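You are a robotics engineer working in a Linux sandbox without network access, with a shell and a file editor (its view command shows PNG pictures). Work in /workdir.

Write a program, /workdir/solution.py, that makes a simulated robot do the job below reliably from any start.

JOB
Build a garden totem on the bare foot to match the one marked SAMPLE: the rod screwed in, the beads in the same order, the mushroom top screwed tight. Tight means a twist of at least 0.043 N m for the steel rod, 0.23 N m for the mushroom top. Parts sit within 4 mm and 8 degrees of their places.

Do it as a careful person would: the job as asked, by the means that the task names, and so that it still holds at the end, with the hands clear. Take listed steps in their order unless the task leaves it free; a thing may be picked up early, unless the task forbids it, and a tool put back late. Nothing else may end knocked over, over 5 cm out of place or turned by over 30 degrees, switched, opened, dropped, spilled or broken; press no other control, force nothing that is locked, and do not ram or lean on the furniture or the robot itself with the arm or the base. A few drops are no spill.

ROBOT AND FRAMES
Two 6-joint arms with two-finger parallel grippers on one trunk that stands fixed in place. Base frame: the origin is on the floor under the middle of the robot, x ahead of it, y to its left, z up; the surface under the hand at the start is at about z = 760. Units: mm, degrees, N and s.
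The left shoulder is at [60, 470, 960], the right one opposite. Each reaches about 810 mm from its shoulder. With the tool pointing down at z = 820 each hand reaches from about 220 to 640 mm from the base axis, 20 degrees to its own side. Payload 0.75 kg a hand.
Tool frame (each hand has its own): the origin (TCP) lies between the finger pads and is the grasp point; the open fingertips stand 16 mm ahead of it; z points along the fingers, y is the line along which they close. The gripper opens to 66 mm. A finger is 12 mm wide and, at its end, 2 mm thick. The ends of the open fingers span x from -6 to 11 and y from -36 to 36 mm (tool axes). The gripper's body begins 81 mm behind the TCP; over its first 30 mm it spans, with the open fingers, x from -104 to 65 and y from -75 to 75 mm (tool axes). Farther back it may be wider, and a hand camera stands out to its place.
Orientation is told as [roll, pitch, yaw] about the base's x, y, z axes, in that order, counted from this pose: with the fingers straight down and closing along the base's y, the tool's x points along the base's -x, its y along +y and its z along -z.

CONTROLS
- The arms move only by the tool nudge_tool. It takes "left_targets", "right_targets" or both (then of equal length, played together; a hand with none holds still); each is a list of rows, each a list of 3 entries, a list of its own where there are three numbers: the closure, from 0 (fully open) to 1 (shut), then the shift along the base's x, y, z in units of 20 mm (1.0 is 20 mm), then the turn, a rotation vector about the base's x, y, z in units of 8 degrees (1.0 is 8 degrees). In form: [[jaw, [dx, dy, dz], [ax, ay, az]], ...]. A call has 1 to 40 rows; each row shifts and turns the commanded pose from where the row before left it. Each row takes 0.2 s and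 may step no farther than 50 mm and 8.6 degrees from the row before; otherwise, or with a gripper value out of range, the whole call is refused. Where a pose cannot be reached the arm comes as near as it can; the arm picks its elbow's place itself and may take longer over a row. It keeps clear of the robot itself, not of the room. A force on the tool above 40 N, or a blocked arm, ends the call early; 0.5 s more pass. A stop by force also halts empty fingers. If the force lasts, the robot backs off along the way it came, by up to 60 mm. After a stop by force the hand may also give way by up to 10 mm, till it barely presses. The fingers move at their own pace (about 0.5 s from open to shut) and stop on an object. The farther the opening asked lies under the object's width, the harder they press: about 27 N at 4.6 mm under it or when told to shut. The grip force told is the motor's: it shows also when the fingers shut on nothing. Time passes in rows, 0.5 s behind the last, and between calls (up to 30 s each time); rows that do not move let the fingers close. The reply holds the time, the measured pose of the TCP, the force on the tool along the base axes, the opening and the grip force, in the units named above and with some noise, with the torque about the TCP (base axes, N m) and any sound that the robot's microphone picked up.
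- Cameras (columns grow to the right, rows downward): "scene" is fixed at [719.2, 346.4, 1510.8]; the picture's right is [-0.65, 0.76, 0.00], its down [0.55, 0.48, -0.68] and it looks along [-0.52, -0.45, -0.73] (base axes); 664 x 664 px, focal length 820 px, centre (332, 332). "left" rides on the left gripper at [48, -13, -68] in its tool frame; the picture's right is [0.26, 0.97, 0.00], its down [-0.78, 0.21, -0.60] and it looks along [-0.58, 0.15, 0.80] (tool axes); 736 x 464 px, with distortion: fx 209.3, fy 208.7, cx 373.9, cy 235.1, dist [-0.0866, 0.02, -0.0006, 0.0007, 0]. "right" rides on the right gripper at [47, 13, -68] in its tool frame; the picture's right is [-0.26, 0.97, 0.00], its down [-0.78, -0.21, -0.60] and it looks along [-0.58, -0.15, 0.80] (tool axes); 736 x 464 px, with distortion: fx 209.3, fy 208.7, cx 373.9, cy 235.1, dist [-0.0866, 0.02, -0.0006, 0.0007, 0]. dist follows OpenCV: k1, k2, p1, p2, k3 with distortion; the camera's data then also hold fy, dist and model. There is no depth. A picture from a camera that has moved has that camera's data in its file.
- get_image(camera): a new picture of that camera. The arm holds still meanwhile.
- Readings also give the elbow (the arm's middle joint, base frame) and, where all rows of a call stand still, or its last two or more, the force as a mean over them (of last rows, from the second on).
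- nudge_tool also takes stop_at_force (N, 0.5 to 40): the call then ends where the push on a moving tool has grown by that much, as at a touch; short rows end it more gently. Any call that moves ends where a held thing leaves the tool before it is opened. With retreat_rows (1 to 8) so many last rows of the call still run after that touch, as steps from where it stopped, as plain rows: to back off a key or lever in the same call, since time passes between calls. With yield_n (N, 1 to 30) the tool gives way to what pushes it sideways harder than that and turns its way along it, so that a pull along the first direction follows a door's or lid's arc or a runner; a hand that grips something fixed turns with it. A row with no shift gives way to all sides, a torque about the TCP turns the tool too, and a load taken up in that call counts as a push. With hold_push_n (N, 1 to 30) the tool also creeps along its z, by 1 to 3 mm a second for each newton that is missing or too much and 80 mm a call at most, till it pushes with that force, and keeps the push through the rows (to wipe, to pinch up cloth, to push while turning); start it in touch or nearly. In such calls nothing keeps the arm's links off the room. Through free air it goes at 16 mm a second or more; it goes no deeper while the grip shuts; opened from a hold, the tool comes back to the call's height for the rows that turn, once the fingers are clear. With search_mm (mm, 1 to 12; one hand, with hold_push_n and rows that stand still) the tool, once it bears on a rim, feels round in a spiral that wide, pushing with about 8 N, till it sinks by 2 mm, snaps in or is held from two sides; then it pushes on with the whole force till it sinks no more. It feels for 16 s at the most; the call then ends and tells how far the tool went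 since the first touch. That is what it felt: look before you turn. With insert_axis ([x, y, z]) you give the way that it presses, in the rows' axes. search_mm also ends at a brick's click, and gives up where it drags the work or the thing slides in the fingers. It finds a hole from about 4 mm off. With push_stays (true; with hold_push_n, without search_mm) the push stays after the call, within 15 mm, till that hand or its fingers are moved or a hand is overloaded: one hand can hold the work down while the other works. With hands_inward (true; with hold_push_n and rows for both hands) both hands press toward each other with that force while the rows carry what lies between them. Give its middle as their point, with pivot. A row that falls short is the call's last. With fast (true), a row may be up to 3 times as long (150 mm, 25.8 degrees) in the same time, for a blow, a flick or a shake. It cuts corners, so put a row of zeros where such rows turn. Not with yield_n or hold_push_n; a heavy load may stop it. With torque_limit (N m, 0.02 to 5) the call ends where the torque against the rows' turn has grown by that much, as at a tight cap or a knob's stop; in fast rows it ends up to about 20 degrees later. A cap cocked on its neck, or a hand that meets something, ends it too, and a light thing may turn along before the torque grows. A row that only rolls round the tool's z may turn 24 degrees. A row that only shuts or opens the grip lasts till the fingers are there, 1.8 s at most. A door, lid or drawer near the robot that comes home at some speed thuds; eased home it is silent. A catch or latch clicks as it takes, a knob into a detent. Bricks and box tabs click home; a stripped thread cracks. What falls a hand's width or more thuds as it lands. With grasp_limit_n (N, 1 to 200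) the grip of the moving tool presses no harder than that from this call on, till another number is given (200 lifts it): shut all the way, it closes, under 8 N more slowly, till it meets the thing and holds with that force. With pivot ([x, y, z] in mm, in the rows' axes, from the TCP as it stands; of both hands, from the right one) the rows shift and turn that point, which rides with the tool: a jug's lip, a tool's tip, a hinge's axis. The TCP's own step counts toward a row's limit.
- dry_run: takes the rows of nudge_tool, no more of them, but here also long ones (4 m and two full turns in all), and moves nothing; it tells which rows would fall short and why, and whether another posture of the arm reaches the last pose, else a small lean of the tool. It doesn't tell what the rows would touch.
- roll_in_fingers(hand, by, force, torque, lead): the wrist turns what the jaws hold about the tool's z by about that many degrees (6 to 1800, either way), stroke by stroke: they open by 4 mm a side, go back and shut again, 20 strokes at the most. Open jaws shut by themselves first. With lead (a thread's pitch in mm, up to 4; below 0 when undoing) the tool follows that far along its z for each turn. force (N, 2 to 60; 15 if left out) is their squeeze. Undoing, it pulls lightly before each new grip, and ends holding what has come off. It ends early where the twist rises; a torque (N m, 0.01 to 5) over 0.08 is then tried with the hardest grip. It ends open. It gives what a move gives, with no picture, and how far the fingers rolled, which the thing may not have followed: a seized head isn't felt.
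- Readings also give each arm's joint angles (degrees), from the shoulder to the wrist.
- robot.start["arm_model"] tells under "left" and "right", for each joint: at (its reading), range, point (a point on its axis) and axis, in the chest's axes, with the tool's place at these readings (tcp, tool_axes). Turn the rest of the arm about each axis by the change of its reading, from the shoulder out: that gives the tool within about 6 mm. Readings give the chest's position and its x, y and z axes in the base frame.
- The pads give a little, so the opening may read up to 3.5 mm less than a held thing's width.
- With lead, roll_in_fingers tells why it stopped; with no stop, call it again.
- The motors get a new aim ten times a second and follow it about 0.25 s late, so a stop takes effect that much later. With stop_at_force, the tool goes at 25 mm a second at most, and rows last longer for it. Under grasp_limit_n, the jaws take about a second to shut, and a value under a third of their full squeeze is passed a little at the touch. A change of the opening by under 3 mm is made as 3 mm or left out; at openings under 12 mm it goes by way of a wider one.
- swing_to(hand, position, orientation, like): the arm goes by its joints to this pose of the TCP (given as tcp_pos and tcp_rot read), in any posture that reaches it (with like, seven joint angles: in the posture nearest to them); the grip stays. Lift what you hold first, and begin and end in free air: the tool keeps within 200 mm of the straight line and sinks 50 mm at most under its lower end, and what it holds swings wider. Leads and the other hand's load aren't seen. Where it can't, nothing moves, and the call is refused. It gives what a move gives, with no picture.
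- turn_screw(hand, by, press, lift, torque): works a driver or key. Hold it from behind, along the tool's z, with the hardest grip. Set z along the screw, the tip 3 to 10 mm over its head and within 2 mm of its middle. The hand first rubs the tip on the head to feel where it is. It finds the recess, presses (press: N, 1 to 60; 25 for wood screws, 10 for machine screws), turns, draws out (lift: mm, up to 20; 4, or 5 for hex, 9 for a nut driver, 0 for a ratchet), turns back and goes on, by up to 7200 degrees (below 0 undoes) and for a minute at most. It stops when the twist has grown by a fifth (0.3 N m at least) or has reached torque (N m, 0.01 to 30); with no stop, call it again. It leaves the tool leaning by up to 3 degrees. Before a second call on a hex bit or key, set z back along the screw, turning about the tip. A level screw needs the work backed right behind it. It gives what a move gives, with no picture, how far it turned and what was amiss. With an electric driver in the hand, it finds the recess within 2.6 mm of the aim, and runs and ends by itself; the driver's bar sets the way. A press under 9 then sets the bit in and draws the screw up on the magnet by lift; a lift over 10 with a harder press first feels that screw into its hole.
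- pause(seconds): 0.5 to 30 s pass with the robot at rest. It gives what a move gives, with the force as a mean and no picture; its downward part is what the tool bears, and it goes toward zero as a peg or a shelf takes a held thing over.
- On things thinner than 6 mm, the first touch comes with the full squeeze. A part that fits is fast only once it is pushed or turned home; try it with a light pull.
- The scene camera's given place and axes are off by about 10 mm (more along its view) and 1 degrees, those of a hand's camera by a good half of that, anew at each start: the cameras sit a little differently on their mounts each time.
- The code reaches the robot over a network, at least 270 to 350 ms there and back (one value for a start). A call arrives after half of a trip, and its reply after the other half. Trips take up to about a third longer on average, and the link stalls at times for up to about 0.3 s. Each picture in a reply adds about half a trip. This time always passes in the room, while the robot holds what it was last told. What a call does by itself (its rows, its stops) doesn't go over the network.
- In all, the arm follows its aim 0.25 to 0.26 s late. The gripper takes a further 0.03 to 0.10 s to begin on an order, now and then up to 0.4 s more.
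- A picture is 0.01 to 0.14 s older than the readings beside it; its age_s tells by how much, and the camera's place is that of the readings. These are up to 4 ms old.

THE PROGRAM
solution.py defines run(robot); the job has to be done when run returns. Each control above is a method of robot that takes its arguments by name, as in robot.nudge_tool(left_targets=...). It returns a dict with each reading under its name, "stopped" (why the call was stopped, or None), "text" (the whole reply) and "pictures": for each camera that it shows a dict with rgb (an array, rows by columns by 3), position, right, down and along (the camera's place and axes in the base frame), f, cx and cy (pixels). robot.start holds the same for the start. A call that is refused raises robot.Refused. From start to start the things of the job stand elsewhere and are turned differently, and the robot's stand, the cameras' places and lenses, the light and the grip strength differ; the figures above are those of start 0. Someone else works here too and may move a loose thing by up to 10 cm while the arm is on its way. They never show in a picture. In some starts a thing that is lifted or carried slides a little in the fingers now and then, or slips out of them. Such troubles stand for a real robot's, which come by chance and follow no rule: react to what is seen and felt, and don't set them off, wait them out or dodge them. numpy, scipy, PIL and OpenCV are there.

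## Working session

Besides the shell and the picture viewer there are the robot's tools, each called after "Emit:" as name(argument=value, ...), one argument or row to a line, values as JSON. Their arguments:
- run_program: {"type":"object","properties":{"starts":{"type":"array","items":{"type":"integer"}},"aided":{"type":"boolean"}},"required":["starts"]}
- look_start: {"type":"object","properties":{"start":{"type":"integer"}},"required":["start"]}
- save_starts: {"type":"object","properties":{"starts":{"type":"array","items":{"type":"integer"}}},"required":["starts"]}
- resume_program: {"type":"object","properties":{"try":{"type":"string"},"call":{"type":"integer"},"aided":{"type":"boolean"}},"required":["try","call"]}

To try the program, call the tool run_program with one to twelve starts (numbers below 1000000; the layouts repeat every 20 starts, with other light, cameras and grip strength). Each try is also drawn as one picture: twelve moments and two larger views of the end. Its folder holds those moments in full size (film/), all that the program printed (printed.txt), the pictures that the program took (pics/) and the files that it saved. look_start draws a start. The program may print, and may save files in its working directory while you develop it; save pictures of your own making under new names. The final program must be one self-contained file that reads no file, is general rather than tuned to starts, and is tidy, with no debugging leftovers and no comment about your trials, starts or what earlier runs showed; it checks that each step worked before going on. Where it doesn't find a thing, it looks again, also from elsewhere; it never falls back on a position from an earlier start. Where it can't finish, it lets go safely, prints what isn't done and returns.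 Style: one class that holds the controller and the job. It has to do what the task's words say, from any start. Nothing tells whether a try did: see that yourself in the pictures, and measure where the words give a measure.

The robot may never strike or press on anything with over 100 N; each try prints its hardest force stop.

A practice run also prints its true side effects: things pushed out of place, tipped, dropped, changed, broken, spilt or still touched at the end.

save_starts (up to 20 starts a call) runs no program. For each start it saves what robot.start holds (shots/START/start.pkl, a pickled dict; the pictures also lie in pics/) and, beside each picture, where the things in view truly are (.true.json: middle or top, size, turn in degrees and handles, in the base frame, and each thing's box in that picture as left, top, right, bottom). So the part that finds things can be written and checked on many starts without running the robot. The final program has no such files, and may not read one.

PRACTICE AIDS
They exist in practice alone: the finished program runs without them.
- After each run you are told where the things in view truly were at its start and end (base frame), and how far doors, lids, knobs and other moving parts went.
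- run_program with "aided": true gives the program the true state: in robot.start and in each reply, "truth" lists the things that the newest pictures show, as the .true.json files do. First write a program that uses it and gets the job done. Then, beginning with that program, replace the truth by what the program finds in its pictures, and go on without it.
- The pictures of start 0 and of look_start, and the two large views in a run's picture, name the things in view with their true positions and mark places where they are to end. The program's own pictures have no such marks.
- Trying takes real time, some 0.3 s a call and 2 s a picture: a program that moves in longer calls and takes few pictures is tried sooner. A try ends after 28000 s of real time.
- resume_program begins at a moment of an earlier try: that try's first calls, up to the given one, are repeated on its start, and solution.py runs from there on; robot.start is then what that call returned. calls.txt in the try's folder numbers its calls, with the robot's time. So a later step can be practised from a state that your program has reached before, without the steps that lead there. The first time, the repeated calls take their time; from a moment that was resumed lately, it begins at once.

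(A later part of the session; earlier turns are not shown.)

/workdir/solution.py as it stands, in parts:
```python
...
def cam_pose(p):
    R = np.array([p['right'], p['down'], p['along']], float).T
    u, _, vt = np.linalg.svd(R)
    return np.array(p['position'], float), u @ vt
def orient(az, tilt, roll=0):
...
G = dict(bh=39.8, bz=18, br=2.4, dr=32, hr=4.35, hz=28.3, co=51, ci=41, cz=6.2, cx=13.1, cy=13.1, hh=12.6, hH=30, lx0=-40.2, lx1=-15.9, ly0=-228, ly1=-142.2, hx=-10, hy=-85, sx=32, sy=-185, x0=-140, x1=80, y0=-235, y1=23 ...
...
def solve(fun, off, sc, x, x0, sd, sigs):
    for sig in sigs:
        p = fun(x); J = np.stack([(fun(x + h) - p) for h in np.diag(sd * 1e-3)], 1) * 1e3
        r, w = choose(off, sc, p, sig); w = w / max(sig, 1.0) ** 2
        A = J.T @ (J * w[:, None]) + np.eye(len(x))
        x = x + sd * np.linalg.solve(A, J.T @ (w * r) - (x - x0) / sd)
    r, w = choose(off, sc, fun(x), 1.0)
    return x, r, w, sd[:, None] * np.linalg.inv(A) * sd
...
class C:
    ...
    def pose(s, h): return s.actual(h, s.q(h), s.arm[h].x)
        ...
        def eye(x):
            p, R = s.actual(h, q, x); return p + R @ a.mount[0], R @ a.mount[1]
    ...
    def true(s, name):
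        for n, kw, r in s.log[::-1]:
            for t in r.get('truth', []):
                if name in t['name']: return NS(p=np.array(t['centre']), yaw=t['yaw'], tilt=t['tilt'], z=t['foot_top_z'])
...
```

```bash
cd /workdir/dev; cat > t9.py <<'E'
from ctl import *
np.set_printoptions(suppress=True, linewidth=200, precision=1, floatmode='fixed')
for run,name,a,b in (('015_start23','yellow',4,12),('015_start21','yellow',3,10),('015_start35','purple',29,36)):
  log,st=pickle.load(open('../runs/%s/log.pkl'%run,'rb'))
  for i in range(a,b):
    n,kw,r=log[i]; t=[x for x in r.get('truth',[]) if name in x['name']]
    print(i,n,r.get('t'),r.get('left_tcp_pos'),r.get('left_grip_width'),r.get('left_wrist_force'),t and (t[0]['centre'],t[0]['yaw'],t[0]['tilt']))
E
python3 t9.py
```

```text
4 get_image None None None None ([497.0, 324.0, 768.0], -156.0, 0)
5 nudge_tool 7.7 [361.9, 209.6, 931.3] 66.1 [0.4, -0.1, 3.9] ([497.0, 324.0, 768.0], -156.0, 0)
6 nudge_tool 8.7 [361.4, 209.9, 930.5] 66.1 [1.2, -0.4, 3.3] ([497.0, 324.0, 768.0], -156.0, 0)
7 nudge_tool 11.4 [501.0, 321.6, 840.0] 66.1 [1.5, -0.9, 2.6] ([497.0, 324.0, 768.0], -156.0, 0)
8 get_image None None None None ([497.0, 324.0, 768.0], -156.0, 0)
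9 nudge_tool 14.0 [500.2, 320.8, 789.2] 66.1 [-3.0, 0.2, 18.1] ([526.0, 337.0, 768.0], -156.0, 2)
10 nudge_tool 15.4 [505.5, 327.4, 789.6] 0.0 [1.7, 3.0, 16.7] ([528.0, 323.0, 768.0], -147.0, 2)
11 nudge_tool 17.1 [500.5, 321.2, 830.5] 0.0 [0.5, 0.5, -5.1] ([527.0, 323.0, 768.0], -147.0, 0)
3 nudge_tool 5.3 [363.3, 207.0, 1029.9] 66.0 [3.7, -3.0, 0.7] ([464.0, 265.0, 778.0], 45.0, 0)
4 get_image None None None None ([464.0, 265.0, 778.0], 45.0, 0)
5 nudge_tool 8.2 [363.1, 208.1, 930.7] 66.0 [1.0, 0.2, 3.0] ([464.0, 265.0, 778.0], 45.0, 0)
6 nudge_tool 9.2 [363.0, 208.2, 930.5] 66.0 [0.3, -1.2, 3.6] ([464.0, 265.0, 778.0], 45.0, 0)
7 nudge_tool 11.5 [461.7, 261.7, 848.5] 66.0 [1.8, -0.9, 3.2] ([402.0, 267.0, 778.0], 45.0, 0)
8 get_image None None None None ([396.0, 267.0, 778.0], 45.0, 0)
9 nudge_tool 13.7 [398.6, 264.1, 852.3] 66.0 [6.1, -3.6, -3.3] ([396.0, 267.0, 778.0], 45.0, 0)
29 nudge_tool 48.3 [467.4, 257.8, 790.5] 49.3 [1.5, -1.1, 7.7] ([498.0, 128.0, 783.0], 85.0, 0)
30 nudge_tool 50.8 [467.2, 257.4, 790.6] 66.0 [-1.6, 1.0, 0.4] ([498.0, 128.0, 783.0], 85.0, 0)
31 nudge_tool 52.9 [466.7, 258.4, 930.2] 66.0 [0.2, 0.6, -5.1] ([498.0, 128.0, 783.0], 85.0, 0)
32 nudge_tool 53.9 [466.9, 258.3, 930.7] 66.0 [0.9, 0.0, -5.7] ([498.0, 128.0, 783.0], 85.0, 0)
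33 nudge_tool 56.5 [501.2, 124.2, 849.5] 66.0 [2.5, -2.1, 3.4] ([477.0, 172.0, 783.0], 83.0, 0)
34 get_image None None None None ([471.0, 186.0, 783.0], 83.0, 0)
35 nudge_tool 58.7 [474.9, 183.8, 849.6] 66.0 [10.5, -8.1, -3.3] ([471.0, 186.0, 783.0], 83.0, 0)
```

```bash
mkdir -p /workdir/src; cd /workdir/src; cat > a_head.py <<'E'
"""Builds the garden totem: the rod screwed in, the beads as on the sample, the top screwed tight.

Lengths are in mm and angles in radians. Things are placed in the board's frame: its origin lies on
the board under the middle of the foot's cleats, z points up and the sample stands toward -y.
"""
import itertools
from types import SimpleNamespace as Record

import cv2
import numpy as np
from scipy.spatial import ConvexHull
from scipy.spatial.transform import Rotation

DEG = np.pi / 180
X, Y, Z = np.eye(3)
FLAT = X + Y

# The arms: two links and a wrist whose three axes meet.
SHOULDER = {"left": np.array([60.0, 470, 960]), "right": np.array([60.0, -470, 960])}
UPPER_ARM, ELBOW_BEND, FOREARM, HAND = 305.9, 11.25 * DEG, 300.0, 200.0
JOINT_MIN = np.array([-110, -60, 31, -160, 14, -168]) * DEG
JOINT_MAX = np.array([110, 66, 150, 160, 120, 168]) * DEG
JOINT_JERK = np.array([0.08, 0.1, 0.15, 0.18, 0.18, 0.2]) * DEG  # scatter of a stop, by friction
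DOWN = np.diag([-1.0, 1.0, -1.0])
FULL_OPENING, FULL_GRIP = 66.0, 200.0

# The board and what is fixed on it.
BOARD_LEVEL, BOARD_THICKNESS = 770.0, 10.0
BOARD_MIN, BOARD_MAX = np.array([-140.0, -235]), np.array([80.0, 235])
HOLDER, SAMPLE = np.array([-10.0, -85, 0]), np.array([32.0, -185, 0])
FOOT_HEIGHT, SAMPLE_HEIGHT = 30.0, 192.0
ROD_LENGTH, ROD_LEAD_IN, ROD_THREAD = 144.0, 3.0, 7.0
TOP_LEAD_IN, TOP_THREAD = 7.0, 5.0
ROD_TIP = FOOT_HEIGHT + ROD_LENGTH - ROD_LEAD_IN - ROD_THREAD
PITCH = 1.25
ROD_TWIST, TOP_TWIST = 0.043, 0.23

# Colours of upward faces against the grey of the foot, and the shade on upright faces.
PAINT = {"paper": (1.13, 0.99, 0.79), "wood": (1.13, 0.91, 0.65), "label": (1.3, 1.32, 1.35),
         "stone": (1, 1, 1), "brown": (0.85, 0.66, 0.54), "hole": (0.35, 0.35, 0.35), None: (1, 1, 1)}
SHADE = np.array([0.58, 0.54, 0.46])
TONE_SPREAD = np.array([0.35, 0.2, 0.08])


# Geometry

def unit(v):
    return v / np.maximum(np.linalg.norm(v, axis=-1, keepdims=True), 1e-9)


def turn(vector):
    return Rotation.from_rotvec(vector).as_matrix()


def turn_vector(matrix):
    return Rotation.from_matrix(matrix).as_rotvec()


def about_y(angle):
    c, s = np.cos(angle), np.sin(angle)
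    return np.array([[c, 0, s], [0, 1, 0], [-s, 0, c]])


def about_z(angle):
    c, s = np.cos(angle), np.sin(angle)
    return np.array([[c, -s, 0], [s, c, 0], [0, 0, 1]])


def heading(v):
    return np.arctan2(v[..., 1], v[..., 0])


def wrap(angle):
    return (angle + np.pi) % (2 * np.pi) - np.pi


def tilt_to(axis):
    """The shortest turn that takes z onto the axis."""
    way = heading(axis)
    return about_z(way) @ about_y(np.arccos(np.clip(axis[2], -1, 1))) @ about_z(-way)


def leaning(azimuth, lean):
    """Tool axes with the fingers down, leaning toward the azimuth, the camera's side underneath."""
    return about_z(azimuth) @ about_y(-lean) @ DOWN


def circle(count):
    angle = np.arange(count) * 2 * np.pi / count
    return np.stack([np.cos(angle), np.sin(angle), 0 * angle], 1)


def box(xs, ys, zs):
    return np.array(list(itertools.product(xs, ys, zs)), float)


def lathe(profile, count=36):
    """Corners of a turned shape whose profile is given as (radius, height) pairs."""
    widen = 2 / (1 + np.cos(np.pi / count))
    return np.concatenate([circle(count) * radius * widen + Z * z for radius, z in profile])


def over_board(points, margin=0.0):
    return ((points[..., :2] > BOARD_MIN - margin) & (points[..., :2] < BOARD_MAX + margin)).all(-1)


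# Kinematics

def forward(hand, q):
    """Tool position, tool axes and Jacobian in the base frame."""
    waist = about_z(q[0])
    forearm = waist @ about_y(q[1] + q[2])
    rolled = forearm @ about_z(q[3])
    axes = rolled @ about_y(q[4]) @ about_z(q[5])
    elbow = SHOULDER[hand] + UPPER_ARM * (waist @ about_y(q[1] + ELBOW_BEND))[:, 2]
    wrist = elbow + FOREARM * forearm[:, 2]
    tcp = wrist + HAND * axes[:, 2]
    hinges = np.array([Z, waist[:, 1], waist[:, 1], forearm[:, 2], rolled[:, 1], axes[:, 2]])
    levers = tcp - np.array([SHOULDER[hand], SHOULDER[hand], elbow, wrist, wrist, wrist])
    return tcp, axes, np.c_[np.cross(hinges, levers), hinges].T


def inverse(hand, tcp, axes):
    """Joint angles with the elbow up; out of reach, the arm is stretched toward the pose."""
    wrist = tcp - HAND * axes[:, 2] - SHOULDER[hand]
    out, span = np.hypot(*wrist[:2]), np.linalg.norm(wrist)
    cosine = (UPPER_ARM ** 2 + span ** 2 - FOREARM ** 2) / (2 * UPPER_ARM * span)
    upper = np.arctan2(out, wrist[2]) - np.arccos(np.clip(cosine, -1, 1))
    fore = np.arctan2(out - UPPER_ARM * np.sin(upper), wrist[2] - UPPER_ARM * np.cos(upper))
    rest = (about_z(heading(wrist)) @ about_y(fore)).T @ axes
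    return np.array([heading(wrist), upper - ELBOW_BEND, fore - upper + ELBOW_BEND, heading(rest[:, 2]),
                     np.arccos(np.clip(rest[2, 2], -1, 1)), np.arctan2(rest[2, 1], -rest[2, 0])])


def dead_band(q):
    """How far each joint's command lies from its angle at rest: the middle (sag) and half the width."""
    fore = FOREARM * np.sin(q[1] + q[2])
    out = UPPER_ARM * np.sin(q[1] + ELBOW_BEND) + fore
    return (np.array([0, -0.00256 * out, -0.0015 * fore, 0, -0.1, 0]) * DEG,
            np.array([0.14, 0.1 + 0.00157 * out, 0.45, 0.15, 0.2, 0.2]) * DEG)


def read_pose(reply, hand):
    axes = Rotation.from_euler("xyz", reply[hand + "_tcp_rot"], degrees=True).as_matrix() @ DOWN
    return np.array(reply[hand + "_tcp_pos"], float), axes


def read_joints(reply, hand):
    """The six joint angles, sharpened by the finer reading of the tool's pose."""
    side = -1 if hand == "left" else 1
    q = np.radians(reply[hand + "_joint angles"])[[0, 1, 3, 4, 5, 6]] * [side, 1, 1, side, 1, side]
    tcp, axes = read_pose(reply, hand)
    place, frame, jacobian = forward(hand, q)
    weighted = jacobian.T * np.repeat([1 / 150 ** 2, 1], 3)
    miss = np.r_[tcp - place, turn_vector(axes @ frame.T)]
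    return q + np.linalg.solve(weighted @ jacobian + np.eye(6), weighted @ miss)


E
cat > b_cam.py <<'E'
# Cameras and edges

def make_view(picture):
    left, _, right = np.linalg.svd(np.array([picture[k] for k in ("right", "down", "along")], float).T)
    return Record(eye=np.array(picture["position"], float), axes=left @ right,
                  focal=np.array([picture["f"], picture.get("fy", picture["f"])]),
                  middle=np.array([picture["cx"], picture["cy"]]) - 0.5,
                  dist=np.array(picture.get("dist", [0] * 5), float),
                  rgb=picture["rgb"].astype(np.float32))


def placed(view, eye, axes):
    return Record(**{**vars(view), "eye": eye, "axes": axes})


def shifted(view, step):
    return placed(view, view.eye + step[:3], turn(step[3:6]) @ view.axes)


def relative(view, origin, axes):
    """The same view, told in the frame that has this origin and these axes."""
    return placed(view, (view.eye - origin) @ axes, axes.T @ view.axes)


def lens(view, points):
    """Pixels of points given in the camera's own axes."""
    depth = np.maximum(points[..., 2], 1e-3)
    x, y = points[..., 0] / depth, points[..., 1] / depth
    k1, k2, p1, p2, k3 = view.dist
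    r = np.minimum(x * x + y * y, 25.0)
    gain = 1 + r * (k1 + r * (k2 + r * k3))
    bent = [x * gain + 2 * p1 * x * y + p2 * (r + 2 * x * x), y * gain + p1 * (r + 2 * y * y) + 2 * p2 * x * y]
    return np.stack(bent, -1) * view.focal + view.middle


def project(view, points):
    return lens(view, (points - view.eye) @ view.axes)


def rays(view, pixels):
    way = np.c_[(pixels - view.middle) / view.focal, np.ones(len(pixels))]
    for _ in range(8):
        r = (way[:, :2] ** 2).sum(1, keepdims=True)
        way[:, :2] -= (lens(view, way) - pixels) / view.focal / (1 + r * (3 * view.dist[0] + 5 * view.dist[1] * r))
    return unit(way @ view.axes.T)


def in_picture(view, pixels, border=3):
    return ((pixels > border) & (pixels < np.array(view.rgb.shape[1::-1]) - 1 - border)).all(-1)


def pick_up_colours(image, pixels):
    flat = pixels.reshape(len(pixels), -1, 2).astype(np.float32)
    found = cv2.remap(image, flat, None, cv2.INTER_LINEAR, borderMode=cv2.BORDER_REPLICATE)
    return found.reshape(pixels.shape[:-1] + image.shape[2:])


def tone(colour):
    """Brightness, redness against blue and greenness, all as logarithms."""
    red, green, blue = np.moveaxis(np.log(np.maximum(colour, 0) + 0.08), -1, 0)
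    return np.stack([(red + green + blue) / 3, red - blue, green - (red + blue) / 2], -1)


def alike(tone_a, tone_b, sharpness=0.5):
    return np.exp(-sharpness * (((tone_a - tone_b) / TONE_SPREAD) ** 2).sum(-1))


def solid(corners, paint=None, sunk=0.0, edged=True):
    """A convex body. It shows through what lies less than `sunk` before it."""
    hull = ConvexHull(corners)
    face, k = np.nonzero(hull.neighbors > np.arange(len(hull.neighbors))[:, None])
    middle = corners.mean(0)
    return Record(ends=corners[np.stack([hull.simplices[face, (k + 1) % 3], hull.simplices[face, (k + 2) % 3]])],
                  sides=hull.equations[np.stack([face, hull.neighbors[face, k]])],
                  walls=np.unique(hull.equations.round(5), axis=0), paint=paint, sunk=sunk, edged=edged,
                  middle=middle, radius=np.linalg.norm(corners - middle, axis=1).max())


def cast(solids, eye, ways):
    """For each ray, the index of the first solid it meets (or -1) and how much that face looks up."""
    nearest, which, upward = np.full(len(ways), np.inf), np.full(len(ways), -1), np.ones(len(ways))
    for index, body in enumerate(solids):
        toward = body.middle - eye
        near = np.nonzero(toward @ toward - np.maximum(ways @ toward, 0) ** 2 < body.radius ** 2)[0]
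        if not len(near):
            continue
        rate = ways[near] @ body.walls[:, :3].T
        depth = -(body.walls @ np.r_[eye, 1]) / np.where(np.abs(rate) < 1e-9, 1e-9, rate)
        entering = np.where(rate < 0, depth, -np.inf)
        enter, leave = entering.max(1), np.where(rate >= 0, depth, np.inf).min(1)
        hit = (enter < leave) & (enter > 0) & (enter - body.sunk < nearest[near])
        nearest[near[hit]], which[near[hit]] = enter[hit] - body.sunk, index
        upward[near[hit]] = body.walls[entering.argmax(1)[hit], 2]
    return which, upward


def edges_at(view, points, outward, **more):
    """Those outline points that lie in the picture, with their pixels and outward normals there."""
    pixels = project(view, points)
    along = unit(project(view, points + 0.05 * np.cross(unit(points - view.eye), outward)) - pixels)
    normals = along[:, ::-1] * [1, -1]
    normals *= np.sign(((project(view, points + 0.05 * outward) - pixels) * normals).sum(1))[:, None]
    seen = in_picture(view, pixels) & ((points - view.eye) @ view.axes[:, 2] > 10)
    return subset(Record(points=points, pixels=pixels, normals=normals, **more), seen)


def subset(edges, keep):
    return Record(**{name: value[keep] for name, value in vars(edges).items()})


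def outline(solids, view, gap=3.0):
    """Points, `gap` pixels apart, on the visible outlines, with the colours expected on both sides."""
    points, outward, owner = [], [], []
    for index, body in enumerate(solids):
        facing = body.sides @ np.r_[view.eye, 1] > 0
        start, end = body.ends[:, (facing[0] != facing[1]) & body.edged]
        toward = (start + end) / 2 - view.eye
        across = np.cross(end - start, toward)
        size = np.linalg.norm(across, axis=1) / np.maximum((toward ** 2).sum(1), 900) * view.focal[0] / gap
        passed = np.r_[0, np.cumsum(size)]
        marks = np.arange(0.5, passed[-1])
        k = np.searchsorted(passed, marks) - 1
        points.append(start[k] + ((marks - passed[k]) / size[k])[:, None] * (end - start)[k])
        outward.append(unit(across[k]) * np.sign(((points[-1] - body.middle) * across[k]).sum(1))[:, None])
        owner += [index] * len(k)
    edges = edges_at(view, np.concatenate(points), np.concatenate(outward), owner=np.array(owner, int))
    (inner, inner_up), (outer, outer_up), (beyond, _) = (
        cast(solids, view.eye, rays(view, edges.pixels + step * edges.normals)) for step in (-0.8, 0.8, 2.5))
    paints = np.array([PAINT[body.paint] for body in solids] + [PAINT[None]], float)
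    edges.inside, edges.outside = (paints[which] * (SHADE + (1 - SHADE) * np.clip(up, 0, 1)[:, None])
                                   for which, up in ((inner, inner_up), (outer, outer_up)))
    edges.behind = outer
    return subset(edges, (inner == edges.owner) & (outer != inner) & (outer == beyond))


def cross_sections(image, edges, reach):
    """The picture across each edge point, in half pixels from `reach` + 2 inside to as far outside."""
    line = edges.pixels[:, None] + np.arange(-reach - 2, reach + 2.1, 0.5)[:, None] * edges.normals[:, None]
    along = edges.normals[:, None, ::-1] * [1, -1]
    return sum(pick_up_colours(image, line + k * along) for k in (-1, 0, 1)) / 3


def slopes(sections):
    return (sections[:, 4:] + 2 * sections[:, 3:-1] - 2 * sections[:, 1:-3] - sections[:, :-4]) / 4


def best_steps(slope, full, trust):
    """Offsets and weights of the four likeliest steps in each cross section."""
    before, here, after = slope[:, 1:-3], slope[:, 2:-2], slope[:, 3:-1]
    offsets = (np.arange(here.shape[1]) - (here.shape[1] - 1) / 2) / 2
    offsets = offsets + np.clip((before - after) / np.minimum(before + after - 2 * here, -1e-9), -1, 1) / 4
    weights = np.where((here >= before) & (here > after), np.clip(here / full, 0, 1) * trust, 0)
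    order = np.argsort(-weights, 1)[:, :4]
    return np.take_along_axis(offsets, order, 1), np.take_along_axis(weights, order, 1)


def fit_edges(edges, steps, pixels_for, state, prior, blurs):
    """Moves the state so that the edge points meet their steps; returns it, its covariance, the weights."""
    offsets, strengths = steps
    rows, probe = np.arange(len(offsets)), 1e-3 * np.sqrt(np.diag(prior))
    firmness = np.linalg.inv(prior)

    def offset_for(x):
        return ((pixels_for(x) - edges.pixels) * edges.normals).sum(1)

    def match(now, blur):
        misses = offsets - now[:, None]
        weights = strengths / (1 + (misses / blur) ** 2) ** 2
        best = weights.argmax(1)
        return misses[rows, best], weights[rows, best]

    for blur in blurs:
        now = offset_for(state)
        jacobian = np.stack([offset_for(state + step) - now for step in np.diag(probe)], 1) / probe
        miss, weight = match(now, blur)
        weighted = jacobian.T * weight / max(blur, 1.0) ** 2
        covariance = np.linalg.inv(weighted @ jacobian + firmness)
        state = state + covariance @ (weighted @ miss - firmness @ state)
    return state, covariance, match(offset_for(state), 1.0)[1]


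FIT_STAGES = ((8, (4, 3, 2, 1.5)), (3, (1.2, 0.8, 0.6, 0.6)))  # reach and blurs, in pixels


# The fingers

def finger_corners(opening, back=-22.0):
    """Both fingers in the tool's frame, from their tips to z = back."""
    share = (16 - back) / 38
    tip = box((-1.0, 8.8), (0.05, 1.95), (16,))
    root = tip + share * (box((-14.4, 16.6), (3.7, 18.4), (-22,)) - tip)
    finger = np.r_[tip, root] + Y * opening / 2
    return finger, finger * [1, -1, 1]


def find_mount(view, opening):
    """Corrects a view, told in the tool's frame, by where the dark fingers show in it."""
    fingers = [solid(corners) for corners in finger_corners(opening)]
    light = view.rgb.max(-1)

    def finger_edges(step):
        found = outline(fingers, shifted(view, step))
        return subset(found, (found.points[:, 2] > -20) & (found.behind < 0))

    some = subset(finger_edges(np.zeros(6)), slice(None, None, 4))
    shifts = box(*[np.arange(-15, 15.1, 1.5)] * 3)
    soft = np.clip(cv2.GaussianBlur(light, (0, 0), 1.5), 50, 110)
    pixels = project(view, some.points - shifts[:, None])
    contrast = pick_up_colours(soft, pixels + 3 * some.normals) - pick_up_colours(soft, pixels - 3 * some.normals)
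    state = np.r_[shifts[contrast.mean(1).argmax()], 0, 0, 0]
    for reach, blurs in FIT_STAGES:
        edges = finger_edges(state)
        sections = cross_sections(light, edges, reach)
        steps = best_steps(slopes(sections), 20, np.clip((100 - sections[:, :-8]) / 40, 0, 1))
        state = fit_edges(edges, steps, lambda x: project(shifted(view, x), edges.points), state,
                          np.diag(np.repeat([6, 0.006], 3) ** 2), blurs)[0]
    return shifted(view, state)


# The board

def board_solids():
    """The foot's four solids first, then the board's wood, then the rest."""
    rounded = np.concatenate([corner + lathe([(2.4, 0), (2.4, 15.6), (1.7, 17.3), (0.6, 18)], 8)
                              for corner in box((-37.5, 37.5), (-37.5, 37.5), (0,))])
    disc = lathe([(32, 18), (32, FOOT_HEIGHT - 0.2)])
    stack = lathe([(25, FOOT_HEIGHT), (26, 65), (25, 180), (12, SAMPLE_HEIGHT)], 16)
    solids = [solid(rounded, "stone"), solid(disc, "stone"),
              solid(lathe([(32, FOOT_HEIGHT - 0.2), (32, FOOT_HEIGHT)]), "stone", 0.5),
              solid(lathe([(4.35, 28.2), (4.35, 28.3)], 20), "hole", 5),
              solid(box(*zip(BOARD_MIN, BOARD_MAX), (-BOARD_THICKNESS, 0)), "wood"),
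              solid(box((-400, 500), (-500, 500), (-20, -BOARD_THICKNESS)), "paper", edged=False),
              solid(box((-40.2, -15.9), (-228, -142.2), (0, 0.3)), "label"),
              solid(rounded + SAMPLE, "stone"), solid(disc + SAMPLE, "stone"), solid(stack + SAMPLE, edged=False),
              solid(box((-12.6, 12.6), (-12.6, 12.6), (0, 30)) + HOLDER, "brown")]
    for corner in box((-1, 1), (-1, 1), (1,)):
        solids += [solid(box((13.1, 51), (41, 51), (0, 6.2)) * corner, "brown"),
                   solid(box((41, 51), (13.1, 41), (0, 6.2)) * corner, "brown")]
    return solids


BOARD, FOOT_SOLIDS, WOOD = board_solids(), 4, 4


def measure_white(view):
    """The colour of the foot's grey in this picture, judged by the board's wood; None if little shows."""
    pixels = box(range(4, view.rgb.shape[1], 8), range(4, view.rgb.shape[0], 8), (0,))[:, :2]
    colours = pick_up_colours(view.rgb, pixels)[cast(BOARD, view.eye, rays(view, pixels))[0] == WOOD]
    red, green, blue = colours.T
    wood = colours[(red > 90) & (red > 1.2 * blue) & (red < 1.6 * green)]
    return np.median(wood, 0) / PAINT["wood"] if len(wood) > 40 else None


def board_edges(view, solids, gap=3.0, contrast=0.08):
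    edges = outline(solids, view, gap)
    known = np.array([body.paint is not None for body in solids] + [False])[edges.behind]
    return subset(edges, known & (np.abs(edges.inside - edges.outside).max(1) > contrast))


def guess_board_poses(view, count=4):
    """Likely places and turns of the board, for a view told in the base frame."""
    cell, reach = 4.0, 32
    xs, ys = np.arange(60, 900, cell), np.arange(-600, 600, cell)
    ground = box(xs, ys, (BOARD_LEVEL + 10,)).reshape(len(xs), len(ys), 3)
    pixels = project(view, ground)
    colours = pick_up_colours(cv2.GaussianBlur(view.rgb, (0, 0), 0.8), pixels)
    seen = in_picture(view, pixels) & (colours.max(-1) > 60)
    redness = np.where(seen, tone(colours / 170)[..., 1], np.median(tone(colours[seen] / 170)[:, 1]))
    patch = box(*[np.arange(-reach, reach + 1) * cell] * 2, (0,))
    ring = (np.linalg.norm(patch, axis=1) < 75).reshape(2 * reach + 1, -1)
    scores = []
    for yaw in np.arange(0, 90, 7.5) * DEG:
        paints = cast(BOARD[:WOOD + 1] + BOARD[-8:], 2000 * Z, unit(patch @ about_z(yaw) - 2000 * Z))[0]
        stone = (paints < FOOT_SOLIDS).reshape(ring.shape)
        pattern = (stone[ring].mean() - stone) * ring
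        scores.append(cv2.filter2D(np.clip(redness, *np.percentile(redness[seen], [2, 80])), -1, pattern))
    best, yaws, guesses = np.max(scores, 0), np.argmax(scores, 0) * 7.5 * DEG, []
    for _ in range(count):
        spot = np.unravel_index(best.argmax(), best.shape)
        guesses += [np.r_[ground[spot][:2], BOARD_LEVEL, wrap(yaws[spot] + k * np.pi / 2)] for k in range(4)]
        best[np.linalg.norm(ground - ground[spot], axis=-1) < 60] = -np.inf
    return guesses


def search_board(view, rounds=6):
    """A rough correction of a view that may be some degrees off, by random trials, and its merit."""
    edges = board_edges(view, BOARD, 4, 0.2)
    if len(edges.points) < 30:
        return np.zeros(6), 0.0
    inside, outside = tone(edges.inside), tone(edges.outside)
    tones = tone(cv2.GaussianBlur(view.rgb, (0, 0), 1.5) / view.white).astype(np.float32)
    chance, spread = np.random.default_rng(0), np.repeat([8, 0.06], 3)
    trials = chance.normal(size=(200 * rounds, 6)) * spread
    for _ in range(rounds):
        pixels = lens(view, (edges.points - view.eye - trials[:, None, :3]) @ (turn(trials[:, 3:]) @ view.axes))
        inner, outer = (pick_up_colours(tones, pixels + step * edges.normals) for step in (-3, 3))
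        agreement = (alike(inner, inside, 0.25) * alike(outer, outside, 0.25)
                     - alike(inner, outside, 0.25) * alike(outer, inside, 0.25))
        merit = agreement.mean(1) - 0.002 * ((trials / spread) ** 2).sum(1)
        best = trials[np.argsort(-merit)[:25]]
        scatter = np.cov(best.T) * 0.4 + np.diag((spread * 0.05) ** 2)
        trials = np.r_[best, best[chance.integers(0, 12, 300)] + chance.multivariate_normal(np.zeros(6), scatter, 300)]
    return best[0], merit.max()


def fit_board(view, solids, step, prior, foot):
    """Fits the view's correction (six numbers) and the loose foot's shift and turn in its cleats (three)."""
    state, covariance, weights = np.r_[step, 0, 0, 0], prior, np.zeros(0)

    def pixels_for(x):
        shift = foot + x[6:]
        on_foot = (edges.owner < FOOT_SOLIDS)[:, None]
        return project(shifted(view, x),
                       np.where(on_foot, edges.points @ about_z(-shift[2]) + shift * FLAT, edges.points))

    for reach, blurs in FIT_STAGES:
        edges = board_edges(shifted(view, state), solids)
        if len(edges.points) < 10:
            break
        edges.pixels = pixels_for(state)
        sections = cross_sections(view.rgb, edges, reach) / view.white
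        change = edges.outside - edges.inside
        change = unit(change - 0.7 * change.mean(1, keepdims=True))
        change -= 0.5 * change.mean(1, keepdims=True)
        tones = tone(sections)
        trust = (alike(tones[:, :-8], tone(edges.inside)[:, None], 0.25)
                 * alike(tones[:, 8:], tone(edges.outside)[:, None], 0.25))
        steps = best_steps(slopes((sections * change[:, None]).sum(-1)), 0.03, trust)
        state, covariance, weights = fit_edges(edges, steps, pixels_for, state, prior, blurs)
        weights = weights[np.median(sections.max(-1), 1) > 0.35]
    return state, covariance, weights.sum() / (len(weights) + 40)


E
cat > mk.py <<'E'
import sys, glob
src=''.join(open(f).read() for f in sorted(glob.glob('/workdir/src/[a-z]_*.py')))
open('/workdir/src/sol.py','w').write(src)
if len(sys.argv)>1:
    extra=''.join(open('/workdir/src/'+f).read() for f in sys.argv[1:] if f!='final')
    open('/workdir/solution.py','w').write(src+extra)
E
python3 mk.py; cat > u.py <<'E'
from sol import *
import pickle, json, glob, time
np.set_printoptions(suppress=True, linewidth=200, precision=2)
def save(name, im): cv2.imwrite('/workdir/pics/' + name + '.png', im[..., ::-1])
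def draw(view, sets, box=None, k=3):
    im = np.clip(view.rgb, 0, 255).astype(np.uint8)
    x0, y0, x1, y1 = box or (0, 0, im.shape[1], im.shape[0])
    im = cv2.copyMakeBorder(im, 300, 300, 300, 300, cv2.BORDER_CONSTANT)
    im = cv2.resize(im[y0+300:y1+300, x0+300:x1+300], None, fx=k, fy=k, interpolation=cv2.INTER_CUBIC)
    for pts, col in zip(sets, [(0,255,255),(255,0,255),(255,255,255),(0,0,0)]*9):
        for p in pts:
            if np.abs(p).max()<2000: cv2.circle(im, (int(((p[0] - x0 + .5) * k - .5) * 16), int(((p[1] - y0 + .5) * k - .5) * 16)), 16, col, -1, cv2.LINE_AA, 4)
    return im
def sheet(ims, n):
    ims = ims + [ims[0]*0] * (-len(ims) % n)
    return np.vstack([np.hstack(ims[i:i+n]) for i in range(0, len(ims), n)])
def shot(i):
    s = pickle.load(open('/workdir/shots/%d/start.pkl' % i, 'rb')); T = {}
    for f in glob.glob('/workdir/shots/%d/pics/*.true.json' % i):
        for t in json.load(open(f))['things']: T[t['name']] = t
    return s, list(T.values())
NAMES = {'blue bead':'blue','yellow bead':'yellow','green bead':'green','pink bead':'pink','purple bead':'purple','mushroom top':'top','steel rod':'rod'}
def board_of(truth):
    f = [t for t in truth if 'totem board' in t['name']][0]; B = about_z(np.radians(f['yaw'] + 90))
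    return np.array(f['centre']) * FLAT + B @ [30, 0, 0] + 770 * Z, B
def things(truth, o, B): return {NAMES[t['name']]: Record(p=(np.array(t['centre']) - o) @ B, tilt=t['tilt'], yaw=t['yaw']) for t in truth if t['name'] in NAMES}
E
cat > t1.py <<'E'
from u import *
for i in range(20):
    s, T = shot(i); o, B = board_of(T); out=[]
    for h in SHOULDER:
        t0=time.time(); v = make_view(s['pictures'][h]); G = guess_board_poses(v, 3); res=[]
        for g in G:
            w = relative(v, g[:3], about_z(g[3])); w.white = measure_white(w)
            res.append(search_board(w, 3)[1] if w.white is not None else 0)
        k = np.argsort(res)[::-1]; g = G[k[0]]
        w = relative(v, g[:3], about_z(g[3])); w.white = measure_white(w); x, m = search_board(w)
        x, C, q = fit_board(w, BOARD, x, np.diag(np.r_[[15]*3, [.06]*3, .7, .7, .02]**2), np.zeros(3))
        out.append('%s k%d err %s %.0f merit %.2f/%.2f q %.2f foot %s %.1fs' % (h[0], k[0], (g[:2]-o[:2]).round(), np.degrees(wrap(g[3]-heading(B[:,0]))), res[k[0]], res[k[1]], q, x[6:8].round(1), time.time()-t0))
    print(i, ' | '.join(out))
E
python3 t1.py
```

```text
0 l k0 err [3. 2.] 0 merit 0.42/0.19 q 0.48 foot [0.3 0.1] 1.0s | r k0 err [  7. -22.] 0 merit 0.38/0.21 q 0.54 foot [ 0.3 -0.2] 0.9s
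1 l k3 err [-27. -16.] -15 merit 0.34/0.20 q 0.50 foot [ 0.3 -0.1] 1.0s | r k9 err [ -11. -180.] 90 merit 0.12/0.12 q 0.10 foot [ 0.1 -0.2] 0.6s
2 l k0 err [ -3. -16.] 0 merit 0.43/0.27 q 0.54 foot [ 0.  -0.1] 0.9s | r k0 err [-7.  8.] 7 merit 0.33/0.17 q 0.51 foot [ 0.2 -0.1] 0.8s
3 l k0 err [3. 2.] 0 merit 0.41/0.25 q 0.53 foot [ 0.1 -0.3] 0.7s | r k6 err [  -5. -178.] -180 merit 0.12/0.10 q 0.16 foot [-0.1  0.1] 0.9s
4 l k0 err [   1. -184.] 0 merit 0.10/0.08 q 0.17 foot [0. 0.] 0.7s | r k2 err [   1. -176.] -180 merit 0.11/0.11 q 0.17 foot [-0.1 -0.1] 0.9s
5 l k4 err [221. -36.] 67 merit 0.07/0.05 q 0.04 foot [-0.  0.] 0.7s | r k2 err [  -3. -172.] -180 merit 0.14/0.13 q 0.17 foot [-0.   0.1] 0.7s
6 l k5 err [-95. 764.] 90 merit 0.04/0.03 q 0.02 foot [0. 0.] 1.0s | r k0 err [-15.  16.] 0 merit 0.42/0.21 q 0.54 foot [ 0.2 -0.1] 0.8s
7 l k0 err [ 3. -2.] 0 merit 0.19/0.17 q 0.55 foot [ 0.2 -0. ] 0.9s | r k0 err [  -5. -190.] 0 merit 0.14/0.11 q 0.20 foot [0.  0.1] 0.7s
8 l k7 err [-9.  2.] -8 merit 0.36/0.17 q 0.48 foot [0.4 0. ] 0.8s | r k0 err [ 11. -22.] 0 merit 0.44/0.26 q 0.44 foot [0.2 0. ] 1.1s
9 l k1 err [ 7. 18.] 90 merit 0.24/0.23 q 0.21 foot [-0.3  0. ] 0.7s | r k4 err [  -1. -190.] 0 merit 0.13/0.10 q 0.15 foot [ 0.  -0.2] 0.8s
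10 l k1 err [-177.  646.] 172 merit 0.10/0.09 q 0.04 foot [-0.  0.] 0.8s | r k0 err [23. -2.] 0 merit 0.30/0.19 q 0.45 foot [ 0.4 -0.1] 1.1s
11 l k7 err [15. 20.] -67 merit 0.10/0.10 q 0.07 foot [ 0.1 -0.1] 0.9s | r k0 err [35. -8.] 0 merit 0.35/0.16 q 0.54 foot [ 0.1 -0. ] 0.9s
12 l k0 err [ -3. -20.] 0 merit 0.35/0.19 q 0.48 foot [ 0.4 -0.1] 1.0s | r k2 err [   5. -184.] -180 merit 0.15/0.13 q 0.17 foot [-0.1  0. ] 1.1s
13 l k0 err [13.  8.] -7 merit 0.14/0.12 q 0.42 foot [-0.3  0.1] 1.1s | r k0 err [ 121. -116.] -22 merit 0.08/0.07 q 0.09 foot [0. 0.] 0.5s
14 l k0 err [15. 10.] 0 merit 0.25/0.22 q 0.53 foot [-0.1 -0.2] 1.0s | r k11 err [-393. -650.] -90 merit 0.08/0.07 q 0.04 foot [0.  0.1] 0.6s
15 l k0 err [ 7. -2.] 0 merit 0.39/0.24 q 0.49 foot [ 0.4 -0.2] 0.8s | r k0 err [ -1. -10.] 0 merit 0.40/0.21 q 0.50 foot [ 0.4 -0.2] 1.0s
16 l k8 err [-9. 22.] 7 merit 0.31/0.21 q 0.57 foot [ 0.1 -0.2] 0.8s | r k6 err [-145. -246.] -128 merit 0.06/0.05 q 0.05 foot [ 0.1 -0. ] 0.8s
17 l k3 err [-31.  -6.] -8 merit 0.31/0.16 q 0.50 foot [0.3 0.1] 0.7s | r k0 err [ -15. -190.] 0 merit 0.12/0.11 q 0.19 foot [-0.1  0. ] 0.8s
18 l k0 err [ -9. -18.] 0 merit 0.46/0.30 q 0.47 foot [0.1 0.1] 0.8s | r k0 err [-5.  6.] 0 merit 0.41/0.26 q 0.47 foot [ 0.5 -0. ] 1.0s
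19 l k0 err [25. 25.] 7 merit 0.27/0.13 q 0.52 foot [0.1 0. ] 0.8s | r k0 err [ 129. -143.] -15 merit 0.11/0.09 q 0.12 foot [-0.  0.] 1.0s
```

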